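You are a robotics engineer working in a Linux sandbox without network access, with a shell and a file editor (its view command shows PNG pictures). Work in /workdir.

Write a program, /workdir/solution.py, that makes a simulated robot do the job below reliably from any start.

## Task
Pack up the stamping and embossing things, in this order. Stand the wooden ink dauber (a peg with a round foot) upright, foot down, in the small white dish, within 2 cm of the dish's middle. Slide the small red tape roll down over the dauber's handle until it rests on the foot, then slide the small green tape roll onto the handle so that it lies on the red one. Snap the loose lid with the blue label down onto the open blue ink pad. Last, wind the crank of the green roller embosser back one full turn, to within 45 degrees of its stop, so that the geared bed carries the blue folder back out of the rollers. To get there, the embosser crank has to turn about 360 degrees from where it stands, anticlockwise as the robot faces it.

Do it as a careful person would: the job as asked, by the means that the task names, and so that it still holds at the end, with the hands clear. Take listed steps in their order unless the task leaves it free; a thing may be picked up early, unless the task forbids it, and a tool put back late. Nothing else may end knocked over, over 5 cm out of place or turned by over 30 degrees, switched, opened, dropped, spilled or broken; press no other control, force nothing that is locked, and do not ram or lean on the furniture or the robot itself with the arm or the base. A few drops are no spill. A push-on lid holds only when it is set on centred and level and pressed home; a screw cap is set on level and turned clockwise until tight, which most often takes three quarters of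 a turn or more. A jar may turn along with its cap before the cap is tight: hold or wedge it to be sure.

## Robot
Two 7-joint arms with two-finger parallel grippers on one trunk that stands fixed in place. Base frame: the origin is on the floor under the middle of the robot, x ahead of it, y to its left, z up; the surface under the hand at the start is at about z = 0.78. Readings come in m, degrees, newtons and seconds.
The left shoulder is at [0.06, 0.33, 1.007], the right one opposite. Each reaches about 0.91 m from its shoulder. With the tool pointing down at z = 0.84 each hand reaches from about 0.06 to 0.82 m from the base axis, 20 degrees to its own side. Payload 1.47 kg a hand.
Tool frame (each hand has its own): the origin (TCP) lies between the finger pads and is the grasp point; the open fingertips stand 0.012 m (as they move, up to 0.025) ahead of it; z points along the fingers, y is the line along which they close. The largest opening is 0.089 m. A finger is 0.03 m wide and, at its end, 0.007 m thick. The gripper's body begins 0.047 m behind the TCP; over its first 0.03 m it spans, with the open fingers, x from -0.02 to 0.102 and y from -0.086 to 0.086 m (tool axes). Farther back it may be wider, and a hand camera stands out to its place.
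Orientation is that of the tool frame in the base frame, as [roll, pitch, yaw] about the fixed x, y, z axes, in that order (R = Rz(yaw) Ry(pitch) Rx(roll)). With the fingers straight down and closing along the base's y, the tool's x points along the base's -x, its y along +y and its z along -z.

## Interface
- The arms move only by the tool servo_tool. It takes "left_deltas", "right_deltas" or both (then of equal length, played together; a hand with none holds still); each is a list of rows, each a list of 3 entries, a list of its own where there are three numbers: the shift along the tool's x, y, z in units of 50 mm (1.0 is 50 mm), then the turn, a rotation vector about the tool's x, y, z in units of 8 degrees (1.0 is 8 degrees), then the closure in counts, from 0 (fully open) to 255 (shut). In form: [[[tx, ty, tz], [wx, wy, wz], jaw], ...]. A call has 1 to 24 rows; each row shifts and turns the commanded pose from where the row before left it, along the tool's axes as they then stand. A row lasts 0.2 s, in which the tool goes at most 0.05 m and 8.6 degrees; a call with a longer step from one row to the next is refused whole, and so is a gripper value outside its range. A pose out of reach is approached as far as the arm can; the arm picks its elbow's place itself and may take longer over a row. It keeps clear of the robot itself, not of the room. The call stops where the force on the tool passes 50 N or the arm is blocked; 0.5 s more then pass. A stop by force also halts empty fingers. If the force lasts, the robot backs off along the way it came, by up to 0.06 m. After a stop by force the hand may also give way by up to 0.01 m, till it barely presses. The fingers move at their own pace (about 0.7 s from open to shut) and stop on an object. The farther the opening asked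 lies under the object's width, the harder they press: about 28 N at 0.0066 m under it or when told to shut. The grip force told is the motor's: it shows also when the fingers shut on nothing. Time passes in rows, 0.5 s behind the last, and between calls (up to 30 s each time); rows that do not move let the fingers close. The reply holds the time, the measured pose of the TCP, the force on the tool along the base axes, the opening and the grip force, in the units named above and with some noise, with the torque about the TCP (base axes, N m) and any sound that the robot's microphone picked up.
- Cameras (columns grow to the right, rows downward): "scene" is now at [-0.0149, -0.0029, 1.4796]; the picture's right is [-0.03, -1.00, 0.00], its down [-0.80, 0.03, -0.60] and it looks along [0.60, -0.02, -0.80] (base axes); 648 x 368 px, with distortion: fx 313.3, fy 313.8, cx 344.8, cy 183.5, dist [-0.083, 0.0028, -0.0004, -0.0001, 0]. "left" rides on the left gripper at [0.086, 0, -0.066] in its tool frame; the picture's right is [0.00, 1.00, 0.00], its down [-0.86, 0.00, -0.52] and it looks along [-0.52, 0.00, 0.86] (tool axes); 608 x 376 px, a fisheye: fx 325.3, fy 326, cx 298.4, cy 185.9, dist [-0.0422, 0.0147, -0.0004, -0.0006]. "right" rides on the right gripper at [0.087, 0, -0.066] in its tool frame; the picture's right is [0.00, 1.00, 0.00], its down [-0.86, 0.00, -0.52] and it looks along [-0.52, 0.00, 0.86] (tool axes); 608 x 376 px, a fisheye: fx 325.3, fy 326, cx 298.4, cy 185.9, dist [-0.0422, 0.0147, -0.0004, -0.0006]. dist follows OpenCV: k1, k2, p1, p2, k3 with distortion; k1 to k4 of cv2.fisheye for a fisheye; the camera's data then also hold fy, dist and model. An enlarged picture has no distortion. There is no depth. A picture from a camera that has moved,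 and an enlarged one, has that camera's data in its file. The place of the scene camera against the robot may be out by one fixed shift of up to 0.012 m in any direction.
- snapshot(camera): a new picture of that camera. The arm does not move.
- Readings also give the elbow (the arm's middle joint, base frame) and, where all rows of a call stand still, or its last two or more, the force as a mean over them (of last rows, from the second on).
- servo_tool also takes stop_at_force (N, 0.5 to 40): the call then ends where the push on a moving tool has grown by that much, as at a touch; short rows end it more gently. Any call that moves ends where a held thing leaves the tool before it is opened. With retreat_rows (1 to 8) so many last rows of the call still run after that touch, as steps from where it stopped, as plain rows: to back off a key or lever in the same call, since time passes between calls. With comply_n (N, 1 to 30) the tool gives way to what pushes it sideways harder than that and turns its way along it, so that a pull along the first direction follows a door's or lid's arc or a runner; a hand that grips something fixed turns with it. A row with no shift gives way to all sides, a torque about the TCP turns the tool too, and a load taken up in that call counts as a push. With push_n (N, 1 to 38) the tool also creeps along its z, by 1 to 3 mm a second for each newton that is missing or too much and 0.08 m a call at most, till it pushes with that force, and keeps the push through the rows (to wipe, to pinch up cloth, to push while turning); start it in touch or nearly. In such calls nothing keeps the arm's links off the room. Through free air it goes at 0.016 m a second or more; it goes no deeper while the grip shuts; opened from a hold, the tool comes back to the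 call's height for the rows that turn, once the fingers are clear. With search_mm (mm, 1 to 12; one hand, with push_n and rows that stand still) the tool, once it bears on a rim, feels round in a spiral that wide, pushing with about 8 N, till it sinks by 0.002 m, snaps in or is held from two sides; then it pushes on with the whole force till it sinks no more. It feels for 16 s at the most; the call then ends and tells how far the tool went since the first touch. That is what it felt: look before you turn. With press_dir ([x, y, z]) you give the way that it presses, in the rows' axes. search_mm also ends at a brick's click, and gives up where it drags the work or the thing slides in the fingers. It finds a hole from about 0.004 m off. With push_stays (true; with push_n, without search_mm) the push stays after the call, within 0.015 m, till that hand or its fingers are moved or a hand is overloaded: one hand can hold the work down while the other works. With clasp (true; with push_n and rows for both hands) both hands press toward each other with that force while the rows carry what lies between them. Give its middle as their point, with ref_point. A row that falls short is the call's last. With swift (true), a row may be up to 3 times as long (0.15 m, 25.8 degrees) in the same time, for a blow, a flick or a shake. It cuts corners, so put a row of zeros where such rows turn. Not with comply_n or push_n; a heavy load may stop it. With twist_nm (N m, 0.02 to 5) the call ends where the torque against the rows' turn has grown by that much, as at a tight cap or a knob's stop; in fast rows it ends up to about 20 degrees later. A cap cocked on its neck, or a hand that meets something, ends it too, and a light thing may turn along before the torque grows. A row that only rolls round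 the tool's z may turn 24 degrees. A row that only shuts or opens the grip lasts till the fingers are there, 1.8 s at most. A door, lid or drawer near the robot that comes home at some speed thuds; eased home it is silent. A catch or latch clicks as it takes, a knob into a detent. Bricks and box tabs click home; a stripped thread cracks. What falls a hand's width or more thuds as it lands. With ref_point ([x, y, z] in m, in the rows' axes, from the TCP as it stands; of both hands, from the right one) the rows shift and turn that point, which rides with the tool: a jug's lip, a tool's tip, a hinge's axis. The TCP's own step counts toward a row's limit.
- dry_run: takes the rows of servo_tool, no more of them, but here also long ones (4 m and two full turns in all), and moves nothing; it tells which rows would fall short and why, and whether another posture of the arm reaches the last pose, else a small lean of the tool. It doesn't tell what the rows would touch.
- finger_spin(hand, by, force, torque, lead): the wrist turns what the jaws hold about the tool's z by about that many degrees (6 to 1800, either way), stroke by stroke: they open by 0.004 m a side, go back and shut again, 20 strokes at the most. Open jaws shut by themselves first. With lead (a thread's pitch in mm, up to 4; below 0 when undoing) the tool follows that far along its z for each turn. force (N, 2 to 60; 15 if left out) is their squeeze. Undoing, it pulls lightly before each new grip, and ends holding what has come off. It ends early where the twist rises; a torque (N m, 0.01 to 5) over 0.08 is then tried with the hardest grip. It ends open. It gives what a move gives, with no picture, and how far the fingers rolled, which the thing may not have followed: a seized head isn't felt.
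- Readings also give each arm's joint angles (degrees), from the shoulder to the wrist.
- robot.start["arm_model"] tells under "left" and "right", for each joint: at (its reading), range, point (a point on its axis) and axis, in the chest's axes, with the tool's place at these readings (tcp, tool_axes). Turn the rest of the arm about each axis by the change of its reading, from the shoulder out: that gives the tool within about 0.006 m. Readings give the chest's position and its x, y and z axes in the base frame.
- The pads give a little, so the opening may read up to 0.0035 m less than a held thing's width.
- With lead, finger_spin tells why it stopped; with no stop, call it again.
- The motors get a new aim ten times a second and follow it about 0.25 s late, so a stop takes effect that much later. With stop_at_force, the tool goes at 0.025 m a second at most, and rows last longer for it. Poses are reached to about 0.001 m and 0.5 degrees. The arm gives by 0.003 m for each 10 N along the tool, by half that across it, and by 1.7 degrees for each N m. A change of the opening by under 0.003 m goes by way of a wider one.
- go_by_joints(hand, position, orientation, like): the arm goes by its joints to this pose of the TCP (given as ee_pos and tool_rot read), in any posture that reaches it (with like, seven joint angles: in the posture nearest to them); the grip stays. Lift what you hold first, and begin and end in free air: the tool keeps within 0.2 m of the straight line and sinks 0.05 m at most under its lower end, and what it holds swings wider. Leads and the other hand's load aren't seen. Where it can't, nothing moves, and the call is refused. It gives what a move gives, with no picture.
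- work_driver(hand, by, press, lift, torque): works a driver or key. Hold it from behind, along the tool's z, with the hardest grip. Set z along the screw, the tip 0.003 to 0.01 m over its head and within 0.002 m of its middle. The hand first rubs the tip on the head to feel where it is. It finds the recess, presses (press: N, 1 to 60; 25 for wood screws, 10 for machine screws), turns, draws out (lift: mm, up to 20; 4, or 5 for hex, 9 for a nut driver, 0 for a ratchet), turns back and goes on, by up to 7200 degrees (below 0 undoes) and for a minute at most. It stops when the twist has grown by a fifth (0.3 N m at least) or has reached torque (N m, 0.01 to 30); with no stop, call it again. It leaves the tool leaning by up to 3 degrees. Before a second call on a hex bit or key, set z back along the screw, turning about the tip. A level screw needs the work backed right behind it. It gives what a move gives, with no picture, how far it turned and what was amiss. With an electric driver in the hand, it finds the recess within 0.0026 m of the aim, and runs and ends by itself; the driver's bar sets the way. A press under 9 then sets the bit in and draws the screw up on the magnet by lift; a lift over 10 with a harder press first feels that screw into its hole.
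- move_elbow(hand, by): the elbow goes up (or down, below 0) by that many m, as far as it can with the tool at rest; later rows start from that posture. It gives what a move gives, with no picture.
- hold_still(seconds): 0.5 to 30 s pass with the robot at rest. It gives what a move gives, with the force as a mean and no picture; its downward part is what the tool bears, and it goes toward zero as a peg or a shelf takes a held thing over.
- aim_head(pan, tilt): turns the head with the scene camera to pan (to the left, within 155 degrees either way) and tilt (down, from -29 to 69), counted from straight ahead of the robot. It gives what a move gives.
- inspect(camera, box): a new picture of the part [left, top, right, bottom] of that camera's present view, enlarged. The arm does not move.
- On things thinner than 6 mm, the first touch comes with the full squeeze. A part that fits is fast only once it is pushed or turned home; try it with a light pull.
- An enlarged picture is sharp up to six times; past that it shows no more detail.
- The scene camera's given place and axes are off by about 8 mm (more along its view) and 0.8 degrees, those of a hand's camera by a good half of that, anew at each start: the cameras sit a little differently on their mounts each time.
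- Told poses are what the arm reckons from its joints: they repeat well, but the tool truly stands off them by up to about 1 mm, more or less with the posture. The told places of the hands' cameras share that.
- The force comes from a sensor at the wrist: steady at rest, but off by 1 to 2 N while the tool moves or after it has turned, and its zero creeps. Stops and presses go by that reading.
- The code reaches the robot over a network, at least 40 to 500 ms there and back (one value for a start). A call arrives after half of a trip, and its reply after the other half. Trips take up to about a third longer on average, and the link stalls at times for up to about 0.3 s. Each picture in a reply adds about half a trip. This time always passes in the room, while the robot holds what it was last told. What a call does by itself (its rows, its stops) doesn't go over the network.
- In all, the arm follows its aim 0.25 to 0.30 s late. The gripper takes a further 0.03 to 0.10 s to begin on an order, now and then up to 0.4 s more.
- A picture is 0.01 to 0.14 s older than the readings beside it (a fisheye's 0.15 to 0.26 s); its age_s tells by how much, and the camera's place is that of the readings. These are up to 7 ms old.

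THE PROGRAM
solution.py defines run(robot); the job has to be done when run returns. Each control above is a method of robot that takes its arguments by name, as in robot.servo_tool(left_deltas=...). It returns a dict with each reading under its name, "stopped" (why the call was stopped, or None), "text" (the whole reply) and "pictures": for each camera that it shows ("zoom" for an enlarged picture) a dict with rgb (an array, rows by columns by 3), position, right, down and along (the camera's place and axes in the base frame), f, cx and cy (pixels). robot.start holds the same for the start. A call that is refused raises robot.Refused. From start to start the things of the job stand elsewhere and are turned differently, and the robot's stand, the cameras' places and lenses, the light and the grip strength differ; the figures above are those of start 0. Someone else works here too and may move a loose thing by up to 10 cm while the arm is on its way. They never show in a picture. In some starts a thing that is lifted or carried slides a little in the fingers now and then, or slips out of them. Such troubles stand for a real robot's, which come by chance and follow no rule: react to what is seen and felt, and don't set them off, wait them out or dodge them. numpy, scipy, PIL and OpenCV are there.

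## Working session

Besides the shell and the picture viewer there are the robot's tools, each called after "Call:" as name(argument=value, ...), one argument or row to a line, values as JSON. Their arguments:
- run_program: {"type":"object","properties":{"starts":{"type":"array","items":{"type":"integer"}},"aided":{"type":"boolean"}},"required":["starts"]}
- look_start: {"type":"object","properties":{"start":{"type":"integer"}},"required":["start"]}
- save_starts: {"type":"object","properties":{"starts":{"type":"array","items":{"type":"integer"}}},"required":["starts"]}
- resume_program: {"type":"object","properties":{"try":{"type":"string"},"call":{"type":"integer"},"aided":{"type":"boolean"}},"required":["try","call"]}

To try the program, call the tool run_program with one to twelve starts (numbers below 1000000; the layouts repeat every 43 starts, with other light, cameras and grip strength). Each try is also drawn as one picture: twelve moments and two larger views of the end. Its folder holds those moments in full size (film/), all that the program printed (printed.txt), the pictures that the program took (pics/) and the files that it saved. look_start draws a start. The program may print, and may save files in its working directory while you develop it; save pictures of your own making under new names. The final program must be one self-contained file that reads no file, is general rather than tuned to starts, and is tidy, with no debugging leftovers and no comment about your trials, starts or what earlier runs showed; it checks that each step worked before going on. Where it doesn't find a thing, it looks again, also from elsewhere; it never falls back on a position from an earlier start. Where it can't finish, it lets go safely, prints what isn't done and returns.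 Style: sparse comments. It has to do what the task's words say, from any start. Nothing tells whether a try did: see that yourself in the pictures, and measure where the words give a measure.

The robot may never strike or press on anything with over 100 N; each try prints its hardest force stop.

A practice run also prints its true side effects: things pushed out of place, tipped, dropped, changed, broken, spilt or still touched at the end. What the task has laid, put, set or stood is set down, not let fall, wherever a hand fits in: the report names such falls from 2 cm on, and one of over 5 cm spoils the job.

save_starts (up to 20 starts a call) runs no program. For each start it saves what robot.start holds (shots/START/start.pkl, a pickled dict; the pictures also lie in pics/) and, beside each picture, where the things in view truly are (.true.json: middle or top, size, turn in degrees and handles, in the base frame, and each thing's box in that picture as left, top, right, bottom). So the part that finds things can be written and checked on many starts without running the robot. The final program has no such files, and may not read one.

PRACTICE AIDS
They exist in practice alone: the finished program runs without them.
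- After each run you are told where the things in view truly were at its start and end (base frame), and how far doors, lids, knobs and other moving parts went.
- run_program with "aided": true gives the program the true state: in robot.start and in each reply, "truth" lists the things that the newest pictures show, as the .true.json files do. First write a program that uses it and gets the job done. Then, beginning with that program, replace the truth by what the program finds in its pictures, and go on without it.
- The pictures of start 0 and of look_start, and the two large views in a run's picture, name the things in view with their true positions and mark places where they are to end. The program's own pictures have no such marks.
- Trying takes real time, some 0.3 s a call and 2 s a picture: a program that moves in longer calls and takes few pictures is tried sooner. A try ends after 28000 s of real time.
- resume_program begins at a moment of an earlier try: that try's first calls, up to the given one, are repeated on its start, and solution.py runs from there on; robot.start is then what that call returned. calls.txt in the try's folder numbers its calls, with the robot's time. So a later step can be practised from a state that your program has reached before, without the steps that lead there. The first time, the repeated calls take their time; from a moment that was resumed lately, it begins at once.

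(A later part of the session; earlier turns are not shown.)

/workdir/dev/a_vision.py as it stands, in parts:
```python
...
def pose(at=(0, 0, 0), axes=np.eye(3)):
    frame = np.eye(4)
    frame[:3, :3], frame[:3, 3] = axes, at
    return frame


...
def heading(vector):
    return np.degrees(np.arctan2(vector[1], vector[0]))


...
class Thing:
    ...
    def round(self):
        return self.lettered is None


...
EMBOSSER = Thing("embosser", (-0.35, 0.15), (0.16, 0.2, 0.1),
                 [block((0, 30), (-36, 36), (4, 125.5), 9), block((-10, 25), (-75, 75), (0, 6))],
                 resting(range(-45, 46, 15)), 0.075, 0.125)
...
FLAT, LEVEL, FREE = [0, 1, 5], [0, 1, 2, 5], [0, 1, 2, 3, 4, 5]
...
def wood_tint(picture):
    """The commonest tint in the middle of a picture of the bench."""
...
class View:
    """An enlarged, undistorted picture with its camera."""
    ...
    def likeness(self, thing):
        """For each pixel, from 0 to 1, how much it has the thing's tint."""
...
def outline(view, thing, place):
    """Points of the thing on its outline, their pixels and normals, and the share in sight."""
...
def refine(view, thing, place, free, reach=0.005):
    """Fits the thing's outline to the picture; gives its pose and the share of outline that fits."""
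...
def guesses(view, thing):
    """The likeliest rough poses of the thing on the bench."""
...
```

```bash
cd /workdir; ls; ls dev runs; cat dev/a_vision.py
```

```text
dev
ex.py
mont.py
pics
runs
shots
solution.py
start0
tab.py
dev:
a_vision.py
c1.py
crank0.pkl
e2.py
e3.py
e4.py
k1.py
lib0.py
m1.py
m2.py
m3.py
m4.py
mount0.pkl
t1.py
tools.py
vision0.py

runs:
002_start1
005_start0
006_start0
007_start0
008_start0
"""Packs up the stamping bench: dauber, two tape rolls, ink pad lid and embosser crank."""
from dataclasses import dataclass, replace

import cv2
import numpy as np
from scipy.ndimage import gaussian_filter1d, map_coordinates
from scipy.optimize import least_squares
from scipy.spatial.transform import Rotation

TABLE = 0.78
X, Y, Z = np.eye(3)


class Setback(Exception):
    """A step did not go as planned and has to be tried again."""


# ---------------------------------------------------------------- geometry

def turn(axis, degrees):
    return Rotation.from_rotvec(np.radians(degrees) * axis / np.linalg.norm(axis)).as_matrix()


def pose(at=(0, 0, 0), axes=np.eye(3)):
    frame = np.eye(4)
    frame[:3, :3], frame[:3, 3] = axes, at
    return frame


def carry(frame, points):
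    return np.asarray(points) @ frame[:3, :3].T + frame[:3, 3]


def shifted(frame, by):
    return pose(by) @ frame


def at_height(frame, z):
    return shifted(frame, (z - frame[2, 3]) * Z)


def turned(frame, rotation, about):
    return pose(about - rotation @ about, rotation) @ frame


def tilt(frame):
    return np.degrees(np.arccos(np.clip(frame[2, 2], -1, 1)))


def levelled(frame):
    """The frame, turned the shortest way until its z axis stands up."""
    rotation = Rotation.align_vectors([Z], [frame[:3, 2]])[0].as_matrix()
    return turned(frame, rotation, frame[:3, 3])


def heading(vector):
    return np.degrees(np.arctan2(vector[1], vector[0]))


def wrap(angle, period=360):
    return (angle + period / 2) % period - period / 2


def apart(one, other):
    return np.linalg.norm(one[:2, 3] - other[:2, 3])


def tool_axes(bearing, lean=0):
    """Fingers down, camera toward the bearing; a lean swings the fingers that way."""
    return turn(Z, bearing) @ turn(Y, -lean) @ np.diag([1.0, -1, -1])


# ---------------------------------------------------------------- the things

def lathe(*profile):
    """Points of a turned part, from (radius, height) pairs in mm."""
    angles = np.linspace(0, 2 * np.pi, 48, endpoint=False)
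    rings = [np.c_[r * np.cos(angles), r * np.sin(angles), np.full(48, z)] for r, z in profile]
    return np.vstack(rings) / 1000


def block(xs, ys, zs, edge=0):
    """Points of a box with rounded edges, from its bounds in mm."""
    ball = np.array([[x, y, z] for x in (-1, 0, 1) for y in (-1, 0, 1) for z in (-1, 0, 1) if x or y or z])
    ball = edge * ball / np.linalg.norm(ball, axis=1, keepdims=True) if edge else np.zeros((1, 3))
    inner = [(low + edge, high - edge) for low, high in (xs, ys, zs)]
    return np.vstack([ball + (x, y, z) for x in inner[0] for y in inner[1] for z in inner[2]]) / 1000


def resting(headings, tipped=0, height=0):
    return [pose((0, 0, TABLE + height), turn(Z, h) @ turn(Y, tipped)) for h in headings]


@dataclass(frozen=True, eq=False)
class Thing:
    name: str
    tint: tuple           # log(red/green) and log(blue/green), less those of the bench's wood
    spread: tuple         # how much paler, stronger or off in hue the tint may be
    parts: list           # the convex parts that show the tint; the origin is the base's middle
    rests: list           # the ways in which it can lie on the bench
    radius: float
    height: float
    width: float = 0      # between the fingers
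    tips: float = 0       # height of the fingertips above its base when it is held
    lettered: bool = None

    @property
    def middle(self):
        points = np.vstack(self.parts)
        return (points.min(axis=0) + points.max(axis=0)) / 2

    @property
    def round(self):
        return self.lettered is None


WOOD_KNOB = lathe((7.9, 40), (11.7, 62), (6, 72))
DAUBER = Thing("dauber", (0.095, -0.155), (0.09, 0.3, 0.09),
               [lathe((16.8, 8.3), (16.8, 13), (5.6, 16)), lathe((5.6, 16), (7.9, 40)), WOOD_KNOB],
               resting([0]) + resting(range(0, 360, 15), 96, 0.018), 0.017, 0.072, 0.0226, 0.041)
KNOB = replace(DAUBER, name="dauber's knob", parts=[WOOD_KNOB], rests=[])
RED = Thing("red roll", (0.8, 0.08), (0.42, 2, 0.25), [lathe((23.5, 0), (23.5, 19.7))],
            resting([0]) + resting(range(0, 180, 15), 90, 0.0235), 0.0235, 0.02, 0.0475, 0.004)
GREEN = replace(RED, name="green roll", tint=(-0.62, -0.22), spread=(0.34, 2, 0.22))
DISH = Thing("dish", (-0.1, 0.18), (0.1, 0.1, 0.07), [lathe((49.5, 27.5))], resting([0]), 0.05, 0.029)
LID = Thing("lid", (-0.91, 0.47), (0.5, 2, 0.3), [block((-32, 32), (-22, 22), (10, 10))],
            resting(range(0, 180, 15)), 0.047, 0.01, 0.056, 0.0027, lettered=True)
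PAD = replace(LID, name="ink pad", parts=[block((-33, 33), (-23, 23), (7.5, 14), 1.5)],
              height=0.014, lettered=False)
EMBOSSER = Thing("embosser", (-0.35, 0.15), (0.16, 0.2, 0.1),
                 [block((0, 30), (-36, 36), (4, 125.5), 9), block((-10, 25), (-75, 75), (0, 6))],
                 resting(range(-45, 46, 15)), 0.075, 0.125)

DISH_FLOOR, DAUBER_FOOT, PAD_RIM = 0.004, 0.014, 0.008
CRANK_HUB, CRANK_RADIUS, CRANK_GRIP = np.array([-0.016, 0, 0.096]), 0.066, -0.063


# ---------------------------------------------------------------- seeing

FLAT, LEVEL, FREE = [0, 1, 5], [0, 1, 2, 5], [0, 1, 2, 3, 4, 5]


def camera_pose(picture):
    axes = np.column_stack([picture["right"], picture["down"], picture["along"]])
    return pose(picture["position"], Rotation.from_matrix(axes).as_matrix())


def tints(picture):
    logs = np.log(cv2.GaussianBlur(picture["rgb"].astype(np.float32), (0, 0), 1.0) + 4)
    return logs[..., [0, 2]] - logs[..., [1]]


def wood_tint(picture):
    """The commonest tint in the middle of a picture of the bench."""
    rows, columns = picture["rgb"].shape[:2]
    middle = tints(picture)[rows // 6:rows * 2 // 3, columns // 6:columns * 5 // 6].reshape(-1, 2)
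    tint = np.median(middle, axis=0)
    for reach in (0.2, 0.1, 0.06, 0.06):
        tint = np.median(middle[np.linalg.norm(middle - tint, axis=1) < reach], axis=0)
    return tint


def sample(image, pixels):
    return map_coordinates(image, [pixels[..., 1], pixels[..., 0]], order=1, mode="nearest")


def within(polygon, pixels):
    sides, offsets = np.roll(polygon, -1, axis=0) - polygon, pixels[:, None] - polygon
    return (sides[:, 0] * offsets[..., 1] - sides[:, 1] * offsets[..., 0] >= 0).all(axis=1)


class View:
    """An enlarged, undistorted picture with its camera."""

    def __init__(self, picture, wood, mount=np.eye(4)):
        self.told = camera_pose(picture)
        self.camera = self.told @ mount
        self.focal, self.centre = picture["f"], np.array([picture["cx"], picture["cy"]])
        self.tint = tints(picture) - wood
        self.size = np.array(self.tint.shape[1::-1])
        self.screens = []

    def project(self, points):
        local = (points - self.camera[:3, 3]) @ self.camera[:3, :3]
        return local[..., :2] / np.maximum(local[..., 2:], 0.01) * self.focal + self.centre

    def on_plane(self, pixel, z):
        ray = self.camera[:3, :3] @ np.r_[(pixel - self.centre) / self.focal, 1]
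        return self.camera[:3, 3] + ray * (z - self.camera[2, 3]) / min(ray[2], -0.05)

    def scale(self, point):
        return self.focal / max((point - self.camera[:3, 3]) @ self.camera[:3, 2], 0.03)

    def hull(self, points):
        pixels = self.project(points).astype(np.float32)
        order = cv2.convexHull(pixels, returnPoints=False)[:, 0]
        return order, pixels[order]

    def screen(self, points):
        """Notes a convex body that hides what is behind it."""
        self.screens.append(self.hull(points)[1])

    def shows(self, pixels):
        shown = ((pixels > 3) & (pixels < self.size - 4)).all(axis=1)
        for polygon in self.screens:
            shown &= ~within(polygon, pixels)
        return shown

    def likeness(self, thing):
        """For each pixel, from 0 to 1, how much it has the thing's tint."""
        own = np.array(thing.tint)
        way = own / np.linalg.norm(own)
        along, across = (self.tint - own) @ way, (self.tint - own) @ [-way[1], way[0]]
        paler, stronger, hue = thing.spread
        distance = np.hypot(along / np.where(along < 0, paler, stronger), across / hue)
        return np.clip(1.5 - distance, 0, 1).astype(np.float32)


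def outline(view, thing, place):
    """Points of the thing on its outline, their pixels and normals, and the share in sight."""
    hulls = [view.hull(carry(place, part)) for part in thing.parts]
    rows = []
    for part, (order, polygon) in zip(thing.parts, hulls):
        sides = np.roll(polygon, -1, axis=0) - polygon
        lengths = np.linalg.norm(sides, axis=1) + 1e-9
        ends = np.cumsum(lengths)
        marks = np.linspace(0, ends[-1], int(np.clip(ends[-1] / 3, 20, 140)), endpoint=False)
        side = np.searchsorted(ends, marks)
        share = (1 - (ends[side] - marks) / lengths[side])[:, None]
        points = part[order[side]] * (1 - share) + part[np.roll(order, -1)[side]] * share
        pixels = view.project(carry(place, points))
        normals = sides[side][:, ::-1] * [1, -1] / lengths[side, None]
        outer = np.ones(len(marks), bool)
        for _, other in hulls:
            outer &= ~within(other, pixels + 2 * normals)
        rows.append(np.c_[points, pixels, normals][outer])
    rows = np.vstack(rows)
    shown = view.shows(rows[:, 3:5])
    return rows[shown, :3], rows[shown, 3:5], rows[shown, 5:], shown.mean()


def edges(likeness, pixels, normals, span):
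    """How far along each normal the likeness drops most, and by how much."""
    blur = max(1.0, span / 4)
    steps = np.arange(-span - 3 * blur, span + 3 * blur, 0.5)
    lines = pixels[:, None] + steps[:, None] * normals[:, None]
    along = (normals[:, ::-1] * [1, -1])[:, None]
    profile = np.mean([sample(likeness, lines + side * along) for side in (-1.5, 0, 1.5)], axis=0)
    drop = -gaussian_filter1d(profile, 2 * blur, axis=1, order=1) * 5 * blur
    peak = np.argmax(np.where(np.abs(steps) <= span, drop, -9), axis=1)
    before, top, after = (drop[np.arange(len(peak)), peak + k] for k in (-1, 0, 1))
    return steps[peak] + 0.25 * np.clip((after - before) / (2 * top - before - after + 1e-9), -2, 2), top


def refine(view, thing, place, free, reach=0.005):
    """Fits the thing's outline to the picture; gives its pose and the share of outline that fits."""
    likeness = view.likeness(thing)
    scale = view.scale(carry(place, thing.middle))

    def nudged(start, step):
        full = np.zeros(6)
        full[free] = step
        rotation = Rotation.from_rotvec(full[3:] / 30).as_matrix()
        return shifted(turned(start, rotation, carry(start, thing.middle)), full[:3] / 1000)

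    for stage in range(8):
        span = max(3.0, reach * scale * 0.62 ** stage)
        points, pixels, normals, share = outline(view, thing, place)
        if share < 0.3:
            return place, 0.0
        offsets, drops = edges(likeness, pixels, normals, span)
        clear = drops > 0.25
        if clear.sum() < 12:
            return place, 0.0
        targets = np.sum(pixels * normals, axis=1) + offsets

        def misfit(step):
            moved = view.project(carry(nudged(place, step), points))
            return np.r_[(np.sum(moved * normals, axis=1) - targets)[clear], step * span / 12]

        fit = least_squares(misfit, np.zeros(len(free)), loss="cauchy", f_scale=span / 3, max_nfev=12)
        place = nudged(place, fit.x)
    _, pixels, normals, share = outline(view, thing, place)
    if share < 0.3:
        return place, 0.0
    gap = max(2.0, 0.0006 * scale) * normals
    return place, np.mean(sample(likeness, pixels - gap) - sample(likeness, pixels + gap) > 0.4)


def stencil(view, thing, place, shrink, half):
    """A filter that answers to the thing's silhouette, centred on its middle."""
    mask = np.zeros((2 * half + 1,) * 2, np.uint8)
    middle = view.project(carry(place, thing.middle))
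    for part in thing.parts:
        polygon = (view.hull(carry(place, part))[1] - middle) * shrink + half
        cv2.fillConvexPoly(mask, np.round(polygon * 16).astype(np.int32), 1, shift=4)
    band = cv2.dilate(mask, np.ones((7, 7), np.uint8)) - mask
    return (mask / mask.sum() - band / max(band.sum(), 1)).astype(np.float32)


def guesses(view, thing):
    """The likeliest rough poses of the thing on the bench."""
    likeness = view.likeness(thing)
    for polygon in view.screens:
        cv2.fillConvexPoly(likeness, np.round(polygon).astype(np.int32), 0.3)
    _, _, blobs, centres = cv2.connectedComponentsWithStats((likeness > 0.5).astype(np.uint8))
    extent = np.linalg.norm(np.vstack(thing.parts) - thing.middle, axis=1).max()
    found = []
    for blob in 1 + np.argsort(-blobs[1:, cv2.CC_STAT_AREA])[:12]:
        pixels = extent * view.scale(view.on_plane(centres[blob], TABLE + thing.middle[2]))
        if blobs[blob, cv2.CC_STAT_AREA] < 0.2 * pixels ** 2 or pixels < 6:
            continue
        shrink = min(1.0, 20 / pixels)
        corner = np.maximum(blobs[blob, :2] - int(pixels), 0)
        far = blobs[blob, :2] + blobs[blob, 2:4] + int(pixels)
        crop = cv2.resize(likeness[corner[1]:far[1], corner[0]:far[0]], None, fx=shrink, fy=shrink,
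                          interpolation=cv2.INTER_AREA)
        options = []
        for rest in thing.rests:
            pixel, middle = centres[blob], carry(rest, thing.middle)
            for _ in range(2):
                place = shifted(rest, view.on_plane(pixel, middle[2]) - middle)
                answer = cv2.filter2D(crop, -1, stencil(view, thing, place, shrink, 32),
                                      borderType=cv2.BORDER_CONSTANT)
                _, score, _, peak = cv2.minMaxLoc(answer)
                pixel = corner + (np.array(peak) + 0.5) / shrink - 0.5
            options.append((score, shifted(rest, view.on_plane(pixel, middle[2]) - middle)))
        found += [options[0]] + sorted(options[1:], key=lambda option: -option[0])[:1]
    return [place for score, place in sorted(found, key=lambda option: -option[0])[:5] if score > 0.3]


def lettering_fits(view, thing, place):
    """Tells the lid's lettered label from the plain felt of the pad."""
    if thing.lettered is None:
        return True
    grid = [(x, y, thing.height) for x in np.linspace(-0.026, 0.026, 40) for y in np.linspace(-0.016, 0.016, 25)]
    pixels = view.project(carry(place, grid))
    pixels = pixels[view.shows(pixels)]
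    return len(pixels) > 50 and (np.mean(sample(view.likeness(thing), pixels) < 0.6) > 0.05) == thing.lettered


def find(view, thing, hint=None, free=FLAT, least=0.55):
    """The thing's pose and how well it fits; (None, 0) if the picture doesn't show it."""
    best = None, 0.0
    for starts in ([] if hint is None else [hint], None):
        for start in guesses(view, thing) if starts is None else starts:
            place, match = refine(view, thing, start, FLAT)
            if free != FLAT:
                place, match = refine(view, thing, place, free, 0.003)
            if match > max(best[1], least) and lettering_fits(view, thing, place):
                best = place, match
        if best[1] > 0.8 or not thing.rests:
            break
    return best


def crank_angle(view, embosser):
    """Where the crank points: degrees anticlockwise from straight down, seen from the front."""
    angles = np.arange(360)
    spokes = np.c_[np.zeros(360), -np.sin(np.radians(angles)), -np.cos(np.radians(angles))]
    green = view.likeness(EMBOSSER)
    steel = 1 - np.mean([sample(green, view.project(carry(embosser, CRANK_HUB + r * spokes)))
                         for r in (0.018, 0.021, 0.024)], axis=0)
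    smooth = gaussian_filter1d(steel, 15, mode="wrap")
    if smooth.max() < 0.6 or np.median(steel) > 0.5:
        raise Setback("the crank's arm is not to be seen")
    offsets = wrap(angles - np.argmax(smooth))
    return np.argmax(smooth) + np.mean(offsets[(np.abs(offsets) < 40) & (steel > 0.5)])
```

```bash
cd /workdir; cat dev/lib0.py; cat dev/t1.py; cat dev/e4.py; cat mont.py ex.py
```

```text
import numpy as np, cv2, pickle
from scipy.spatial.transform import Rotation as Rot
R0=np.diag([-1.,1,-1])
def Rz(a): return Rot.from_euler('z',a,degrees=True).as_matrix()
def Ry(a): return Rot.from_euler('y',a,degrees=True).as_matrix()
def Rx(a): return Rot.from_euler('x',a,degrees=True).as_matrix()
def down(yaw=0,pitch=0): return Rz(yaw)@Ry(-pitch)@R0
def project(p,P):
    R=np.array([p['right'],p['down'],p['along']]); c=(np.atleast_2d(P)-p['position'])@R.T
    x=c[:,:2]/c[:,2:]; r=np.linalg.norm(x,axis=1,keepdims=True)+1e-12
    if p.get('model')=='fisheye':
        k=p['dist']; t=np.arctan(r); x=x/r*t*(1+k[0]*t**2+k[1]*t**4+k[2]*t**6+k[3]*t**8)
    elif p.get('model')=='radial':
        k=p['dist']; x=x*(1+k[0]*r**2+k[1]*r**4)
    return x*[p['f'],p.get('fy',p['f'])]+[p['cx'],p['cy']]
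class Bot:
    def __init__(s,robot):
        s.r=robot; s.last=robot.start; s.jaw={'left':0,'right':0}; s.log=[]
        s.cam={}; s.cmd={h:s.pose(h) for h in('left','right')}
        for h in('left','right'):
            p=robot.start['pictures'].get(h)
            if p is None: p=robot.snapshot(camera=h)['pictures'][h]
            t,R=s.pose(h)
            s.cam[h]=(dict(p),R.T@(p['position']-t),R.T@np.array([p['right'],p['down'],p['along']]).T)
    def pose(s,h): return np.array(s.last[h+'_ee_pos']),Rot.from_euler('xyz',s.last[h+'_tool_rot'],degrees=True).as_matrix()
    def rows(s,h,way,step=.04,turn=7):
        p,R=s.cmd[h]; rows=[]
        for q,Q in way:
            q=np.array(q,float); w=Rot.from_matrix(R.T@Q).as_rotvec()
            n=max(1,int(np.ceil(max(np.linalg.norm(q-p)/step,np.degrees(np.linalg.norm(w))/turn))))
            d=(q-p)/n
            for i in range(n):
                rows.append([list(map(float,R.T@d/.05)),list(map(float,np.degrees(w)/n/8)),s.jaw[h]]); R=R@Rot.from_rotvec(w/n).as_matrix()
            p=q
        s.cmd[h]=(q,Q)
        return rows
    def play(s,h,rows,**k):
        for i in range(0,len(rows),24):
            s.last=s.r.servo_tool(**{h+'_deltas':rows[i:i+24]},**k)
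            if s.last['stopped']: s.cmd[h]=s.pose(h); break
        return s.last
    def move(s,h,q,Q=None,step=.04,turn=7,**k):
        Q=s.cmd[h][1] if Q is None else Q
        r=s.play(h,s.rows(h,[(q,Q)],step,turn),**k); p,R=s.pose(h)
        print(h,'->',np.round(q,4),'err',np.round((p-q)*1e3,1),'%.1f'%np.degrees(Rot.from_matrix(R.T@Q).magnitude()),'F',r[h+'_force'],'w',r[h+'_grip_width'],'J',r[h+'_joint angles'],'STOP' if r['stopped'] else '',[x[:90] for x in s.extra()])
        return r
    def extra(s):
        return [l for l in s.last['text'].split('\n') if not any(k in l for k in('time:','_ee_pos','_tool_rot','_force:','_torque:','_width:','angles:','_elbow:','joints allow','chest ','head pan','mean force'))]
    def grip(s,h,j):
        s.jaw[h]=j; r=s.play(h,[[[0,0,0],[0,0,0],j]]); print(h,'jaw',j,r[h+'_grip_width'],r[h+'_grasp_force'],r[h+'_force'],s.extra()); return r
    def view(s,h):
        p,t,C=s.cam[h]; q,R=s.pose(h); p=dict(p); p['position']=q+R@t; p['right'],p['down'],p['along']=(R@C).T; return p
    def keep(s,tag,h,p):
        s.log.append(dict(tag=tag,hand=h,pic=p,read={k:v for k,v in s.last.items() if k not in('pictures','text')})); pickle.dump(s.log,open('log.pkl','wb')); return p
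    def zoom(s,h,P,rad,tag=''):
        v=s.view(h); u=project(v,np.array(P))[0]; r=rad/np.linalg.norm(P-v['position'])*v['f']
        box=[max(0,u[0]-r),max(0,u[1]-r),min(608,u[0]+r),min(376,u[1]+r)]
        try: return s.keep(tag,h,s.r.inspect(camera=h,box=[int(b) for b in box])['pictures']['zoom'])
        except s.r.Refused as e: print('refused',box,e)
    def snap(s,h,tag=''): return s.keep(tag,h,s.r.snapshot(camera=h)['pictures'][h])
    def aim(s,h,P,dist,yaw=0,pitch=0):
        R=down(yaw,pitch); _,t,C=s.cam[h]
        return s.move(h,np.array(P)-dist*(R@C)[:,2]-R@t,R)
from scipy.optimize import least_squares
def fk0(m,q,chest=np.array([0,0,1.007])):
    T=np.eye(4)
    for i in range(7):
        R=Rot.from_rotvec(np.array(m['axis'][i])/np.linalg.norm(m['axis'][i])*np.radians(q[i]-m['at'][i])).as_matrix();A=np.eye(4);A[:3,:3]=R;A[:3,3]=m['point'][i]-R@m['point'][i];T=T@A
    return (T@np.r_[m['tcp'],1])[:3]+chest,T[:3,:3]@np.array(m['tool_axes']).T
def ik0(m,p,R,q0=(30,0,0,120,0,70,-90)):
    lo,hi=np.array(m['range']).T
    def res(q):
        a,A=fk0(m,q); return np.r_[(a-p)*1e3,Rot.from_matrix(R.T@A).as_rotvec()*300,q[2]*.01,q[4]*.01]
    r=least_squares(res,q0,bounds=(lo+4,hi-4)); return r.x,np.linalg.norm(r.fun[:6])
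def posture(b,h,p,R):
    q,e=ik0(b.model[h],np.array(p),R); print('ik',np.round(q),e)
    b.last=b.r.go_by_joints(hand=h,position=list(map(float,p)),orientation=list(map(float,Rot.from_matrix(R).as_euler('xyz',degrees=True))),like=list(map(float,q)))
    b.cmd[h]=(np.array(p),R)
    print('joints',b.last[h+'_joint angles'],b.last[h+'_ee_pos'],b.extra())
def truth(b,*names):
    for t in b.last.get('truth',[]):
        if t['name'] in names: print('   ',t['name'],t.get('centre'),t.get('yaw'),t.get('tilt'),t.get('now',''))
import sys,pickle,time; sys.path.insert(0,'/workdir/dev')
from a_vision import *
import tools
st=pickle.load(open('/workdir/shots/0/start.pkl','rb'))
wood={c:wood_tint(p) for c,p in st['pictures'].items()}; print(wood)
p=st['pictures']['scene']
for u in[(60,300),(95,262),(30,330)]:
    d=tools.ray(p,u)[0]; print('wall',p['position']-d*p['position'][2]/d[2])
for u in[(135,264),(400,268),(150,190)]:
    d=tools.ray(p,u)[0]; print('table',p['position']+d*(.78-p['position'][2])/d[2])
for run in('006','008'):
  L=pickle.load(open(f'/workdir/runs/{run}_start0/log.pkl','rb'))
  for e in L:
    th=dict(red=RED,dauber=DAUBER,dish=DISH,lid=LID,pad=PAD,crank=EMBOSSER).get(e['tag'])
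    if th is None or 'model' in e['pic']: continue
    v=View(e['pic'],wood[e['hand']]); t=time.time(); P,q=find(v,th,free=FREE if th is not EMBOSSER else FLAT)
    print(e['tag'],'%.2f %.1fs'%(q,time.time()-t),None if P is None else (np.round(P[:3,3]*1e3,1),round(tilt(P),1),round(heading(P[:3,0]),1)),crank_angle(v,P) if th is EMBOSSER and P is not None else '')
def run(robot):
    b=Bot(robot); b.model=robot.start['arm_model']
    b.move('left',[.25,.30,1.08]); b.move('right',[.25,-.28,1.08])
    h='left'
    posture(b,h,[.33,.25,.90],down(90))
    b.move(h,[.36,.25,.88],down(180))
    b.move(h,[.55,.2,.88],down(180,-40))
    piv=np.array([.89,.13,.85])
    for q,yaw,pitch in[([.70,.13,.93],180,-85),([.72,.24,.90],155,-70),([.72,.03,.90],195,-70),([.76,.13,.90],180,-65)]:
        b.move(h,q,down(yaw,pitch)); b.zoom(h,piv,.08,'crank'); b.play(h,[[[0,0,0],[0,0,0],0]]*2); print((b.pose(h)[0]-q)*1e3); b.zoom(h,piv,.08,'crank')
    b.snap(h,'view')
    def at(a,back=0):
        R=down(180,-(62-10*np.cos(np.radians(a))))
        c=np.array([.847-back,.13-.066*np.sin(np.radians(a)),.876-.066*np.cos(np.radians(a))])
        return c-.010*R[:,2],R
    b.grip(h,120)
    b.move(h,*at(0,.05)); b.snap(h,'before'); b.move(h,*at(0),step=.01,stop_at_force=8); b.snap(h,'at')
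    b.grip(h,255); w=b.last[h+'_grip_width']; b.snap(h,'grip')
    b.grip(h,int((.0888-w)/.000349+4))
    for a in range(0,360,30):
        r=b.play(h,b.rows(h,[at(min(x,350)) for x in range(a+5,a+31,5)]),stop_at_force=25)
        print(a+30,r[h+'_force'],r[h+'_wrist_torque'],r[h+'_grip_width'],r[h+'_grasp_force'],r[h+'_joint angles'],r[h+'_elbow'],b.extra()); b.snap(h,'turn'); truth(b,'embosser crank')
        if r['stopped']: break
    b.grip(h,120); p,R=b.cmd[h]; b.move(h,p+[-.06,0,.02]); b.snap(h,'end'); truth(b,'embosser crank')
import sys
from PIL import Image, ImageDraw
out,cols,files=sys.argv[1],int(sys.argv[2]),sys.argv[3:]
ims=[Image.open(f).convert('RGB') for f in files]
rows=[list(zip(ims,files))[i:i+cols] for i in range(0,len(ims),cols)]
W=max(sum(i.width for i,_ in r) for r in rows); H=sum(max(i.height for i,_ in r) for r in rows)
m=Image.new('RGB',(W,H)); y=0; d=ImageDraw.Draw(m)
for r in rows:
    x=0
    for i,f in r:
        m.paste(i,(x,y)); d.text((x+3,y+3),f.split('/')[-1],fill=(255,255,0)); x+=i.width
    y+=max(i.height for i,_ in r)
if W>1800: m=m.resize((1800,int(H*1800/W)),Image.LANCZOS)
m.save(out)
import pickle,sys,os,glob
from PIL import Image
for f in glob.glob('/workdir/pics/e[0-9]*'): os.remove(f)
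L=pickle.load(open(sys.argv[1]+'/log.pkl','rb'))
for i,e in enumerate(L): Image.fromarray(e['pic']['rgb']).save(f'/workdir/pics/e{i:02d}_{e["tag"].replace(" ","_")}.png')
```

```bash
cd /workdir; python3 ex.py runs/008_start0; ls pics | grep '^e' | head -40; python3 mont.py pics/m.png 3 pics/e01_crank.png pics/e03_crank.png pics/e07_crank.png; cat dev/tools.py
```

```text
e00_crank.png
e01_crank.png
e02_crank.png
e03_crank.png
e04_crank.png
e05_crank.png
e06_crank.png
e07_crank.png
e08_view.png
e09_before.png
e10_at.png
e11_grip.png
e12_turn.png
e13_turn.png
e14_turn.png
e15_turn.png
e16_turn.png
e17_turn.png
e18_turn.png
e19_turn.png
e20_turn.png
e21_turn.png
e22_turn.png
e23_end.png
import sys,pickle,numpy as np,cv2
sys.path.insert(0,'/workdir/dev')
from lib0 import *
np.set_printoptions(precision=4,suppress=True,linewidth=150)
def ray(p,u):
    K=np.array([[p['f'],0,p['cx']],[0,p.get('fy',p['f']),p['cy']],[0,0,1.]]); u=np.array(u,float).reshape(-1,1,2)
    if p.get('model')=='fisheye': x=cv2.fisheye.undistortPoints(u,K,np.array(p['dist']))
    else: x=cv2.undistortPoints(u,K,np.array(p.get('dist',np.zeros(5))))
    d=np.c_[x[:,0],np.ones(len(x))]@np.array([p['right'],p['down'],p['along']]); return d/np.linalg.norm(d,axis=1,keepdims=True)
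def tri(obs):
    A=np.zeros((3,3));b=np.zeros(3)
    for p,u in obs:
        d=ray(p,u)[0];M=np.eye(3)-np.outer(d,d);A+=M;b+=M@p['position']
    X=np.linalg.solve(A,b); return X,[np.round(project(p,X)[0]-u,1) for p,u in obs]
def fk(m,q,chest=np.array([0,0,1.007])):
    T=np.eye(4);pts=[]
    for i in range(7):
        pts.append((T@np.r_[m['point'][i],1])[:3]+chest)
        R=Rot.from_rotvec(np.array(m['axis'][i])/np.linalg.norm(m['axis'][i])*np.radians(q[i]-m['at'][i])).as_matrix();A=np.eye(4);A[:3,:3]=R;A[:3,3]=m['point'][i]-R@m['point'][i];T=T@A
    pts.append((T@np.r_[m['tcp'],1])[:3]+chest); return np.array(pts),T[:3,:3]@np.array(m['tool_axes']).T
```

View /workdir/pics/m.png

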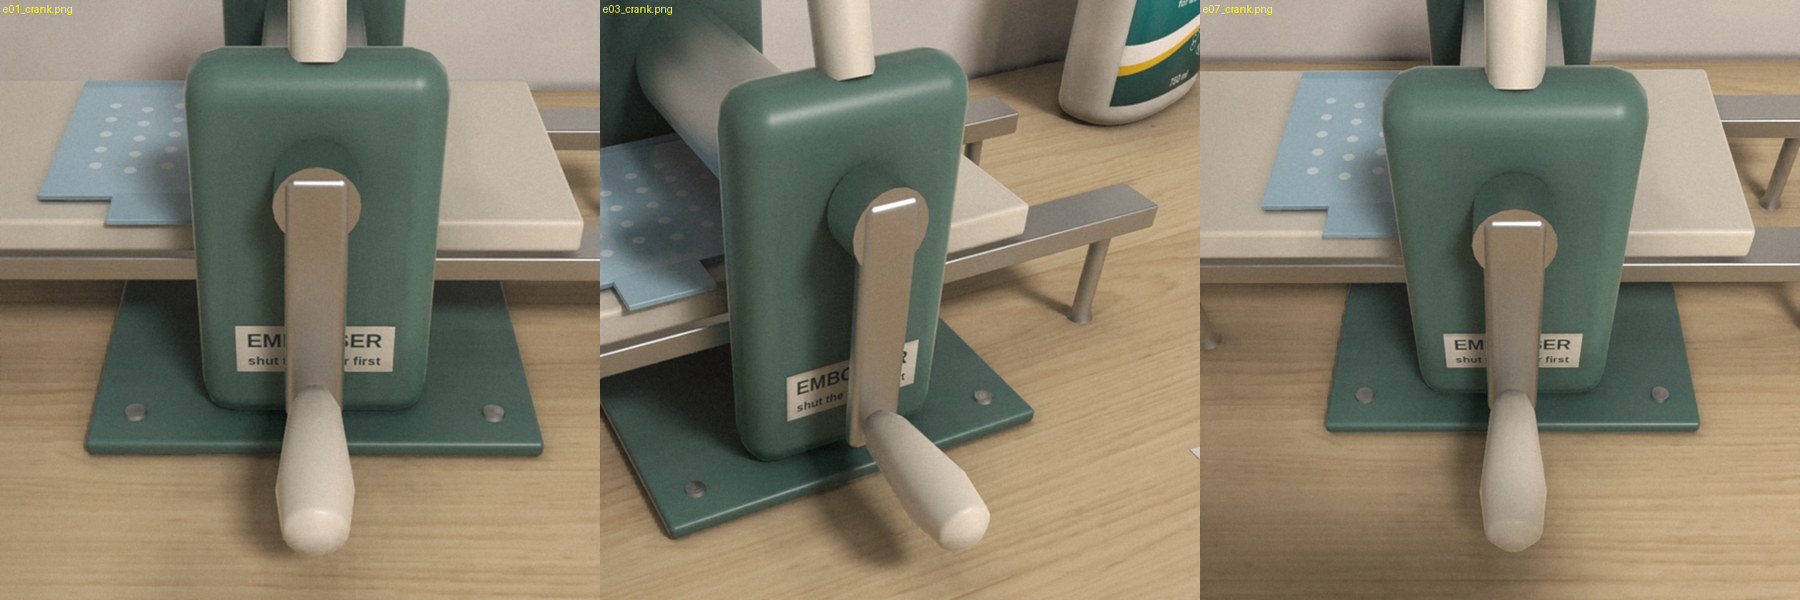

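View /workdir/start0/pics/000_scene.png

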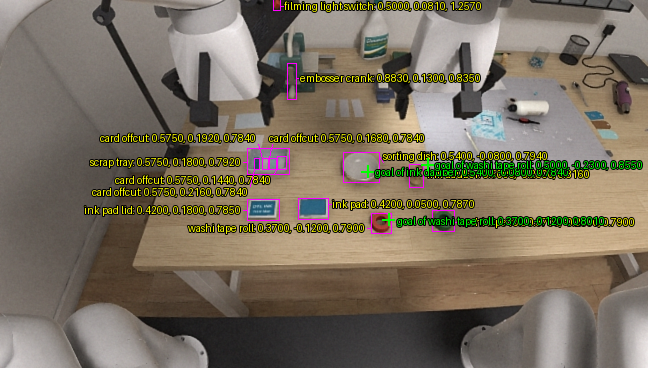

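```bash
cd /workdir; cat > dev/t2.py <<'E'
import sys,pickle,time; sys.path.insert(0,'/workdir/dev')
from a_vision import *
st=pickle.load(open('/workdir/shots/0/start.pkl','rb'))
wood={c:wood_tint(p) for c,p in st['pictures'].items()}
L=pickle.load(open(f'/workdir/runs/008_start0/log.pkl','rb'))
out=[]
for i in (1,3,7):
    e=L[i]; v=View(e['pic'],wood[e['hand']]); lk=v.likeness(EMBOSSER)
    g=guesses(v,EMBOSSER); print(i,[(np.round(x[:3,3],3),round(heading(x[:3,0]))) for x in g])
    P,m=refine(v,EMBOSSER,pose((.912,.13,.78)),FLAT); print(P[:3,3],heading(P[:3,0]),m)
    im=cv2.cvtColor((lk*255).astype(np.uint8),cv2.COLOR_GRAY2BGR)
    for u in outline(v,EMBOSSER,P)[1]: cv2.circle(im,tuple(map(int,u)),2,(0,0,255),-1)
    out.append(im)
cv2.imwrite('/workdir/pics/m.png',np.hstack(out))
E
python3 dev/t2.py
```

```text
1 [(array([0.92 , 0.123, 0.78 ]), 0), (array([0.914, 0.096, 0.78 ]), -45)]
[0.91673882 0.12617503 0.78      ] 0.06270042150180298 0.3778801843317972
3 [(array([0.922, 0.12 , 0.78 ]), 0), (array([0.933, 0.115, 0.78 ]), -15), (array([0.976, 0.103, 0.78 ]), -45), (array([0.961, 0.109, 0.78 ]), -45)]
[0.91497716 0.12324243 0.78      ] 0.22441622718388693 0.41743119266055045
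7 [(array([0.916, 0.123, 0.78 ]), 0), (array([0.966, 0.124, 0.78 ]), -45)]
[0.91569905 0.12667523 0.78      ] 0.11141691030054576 0.37962962962962965
```

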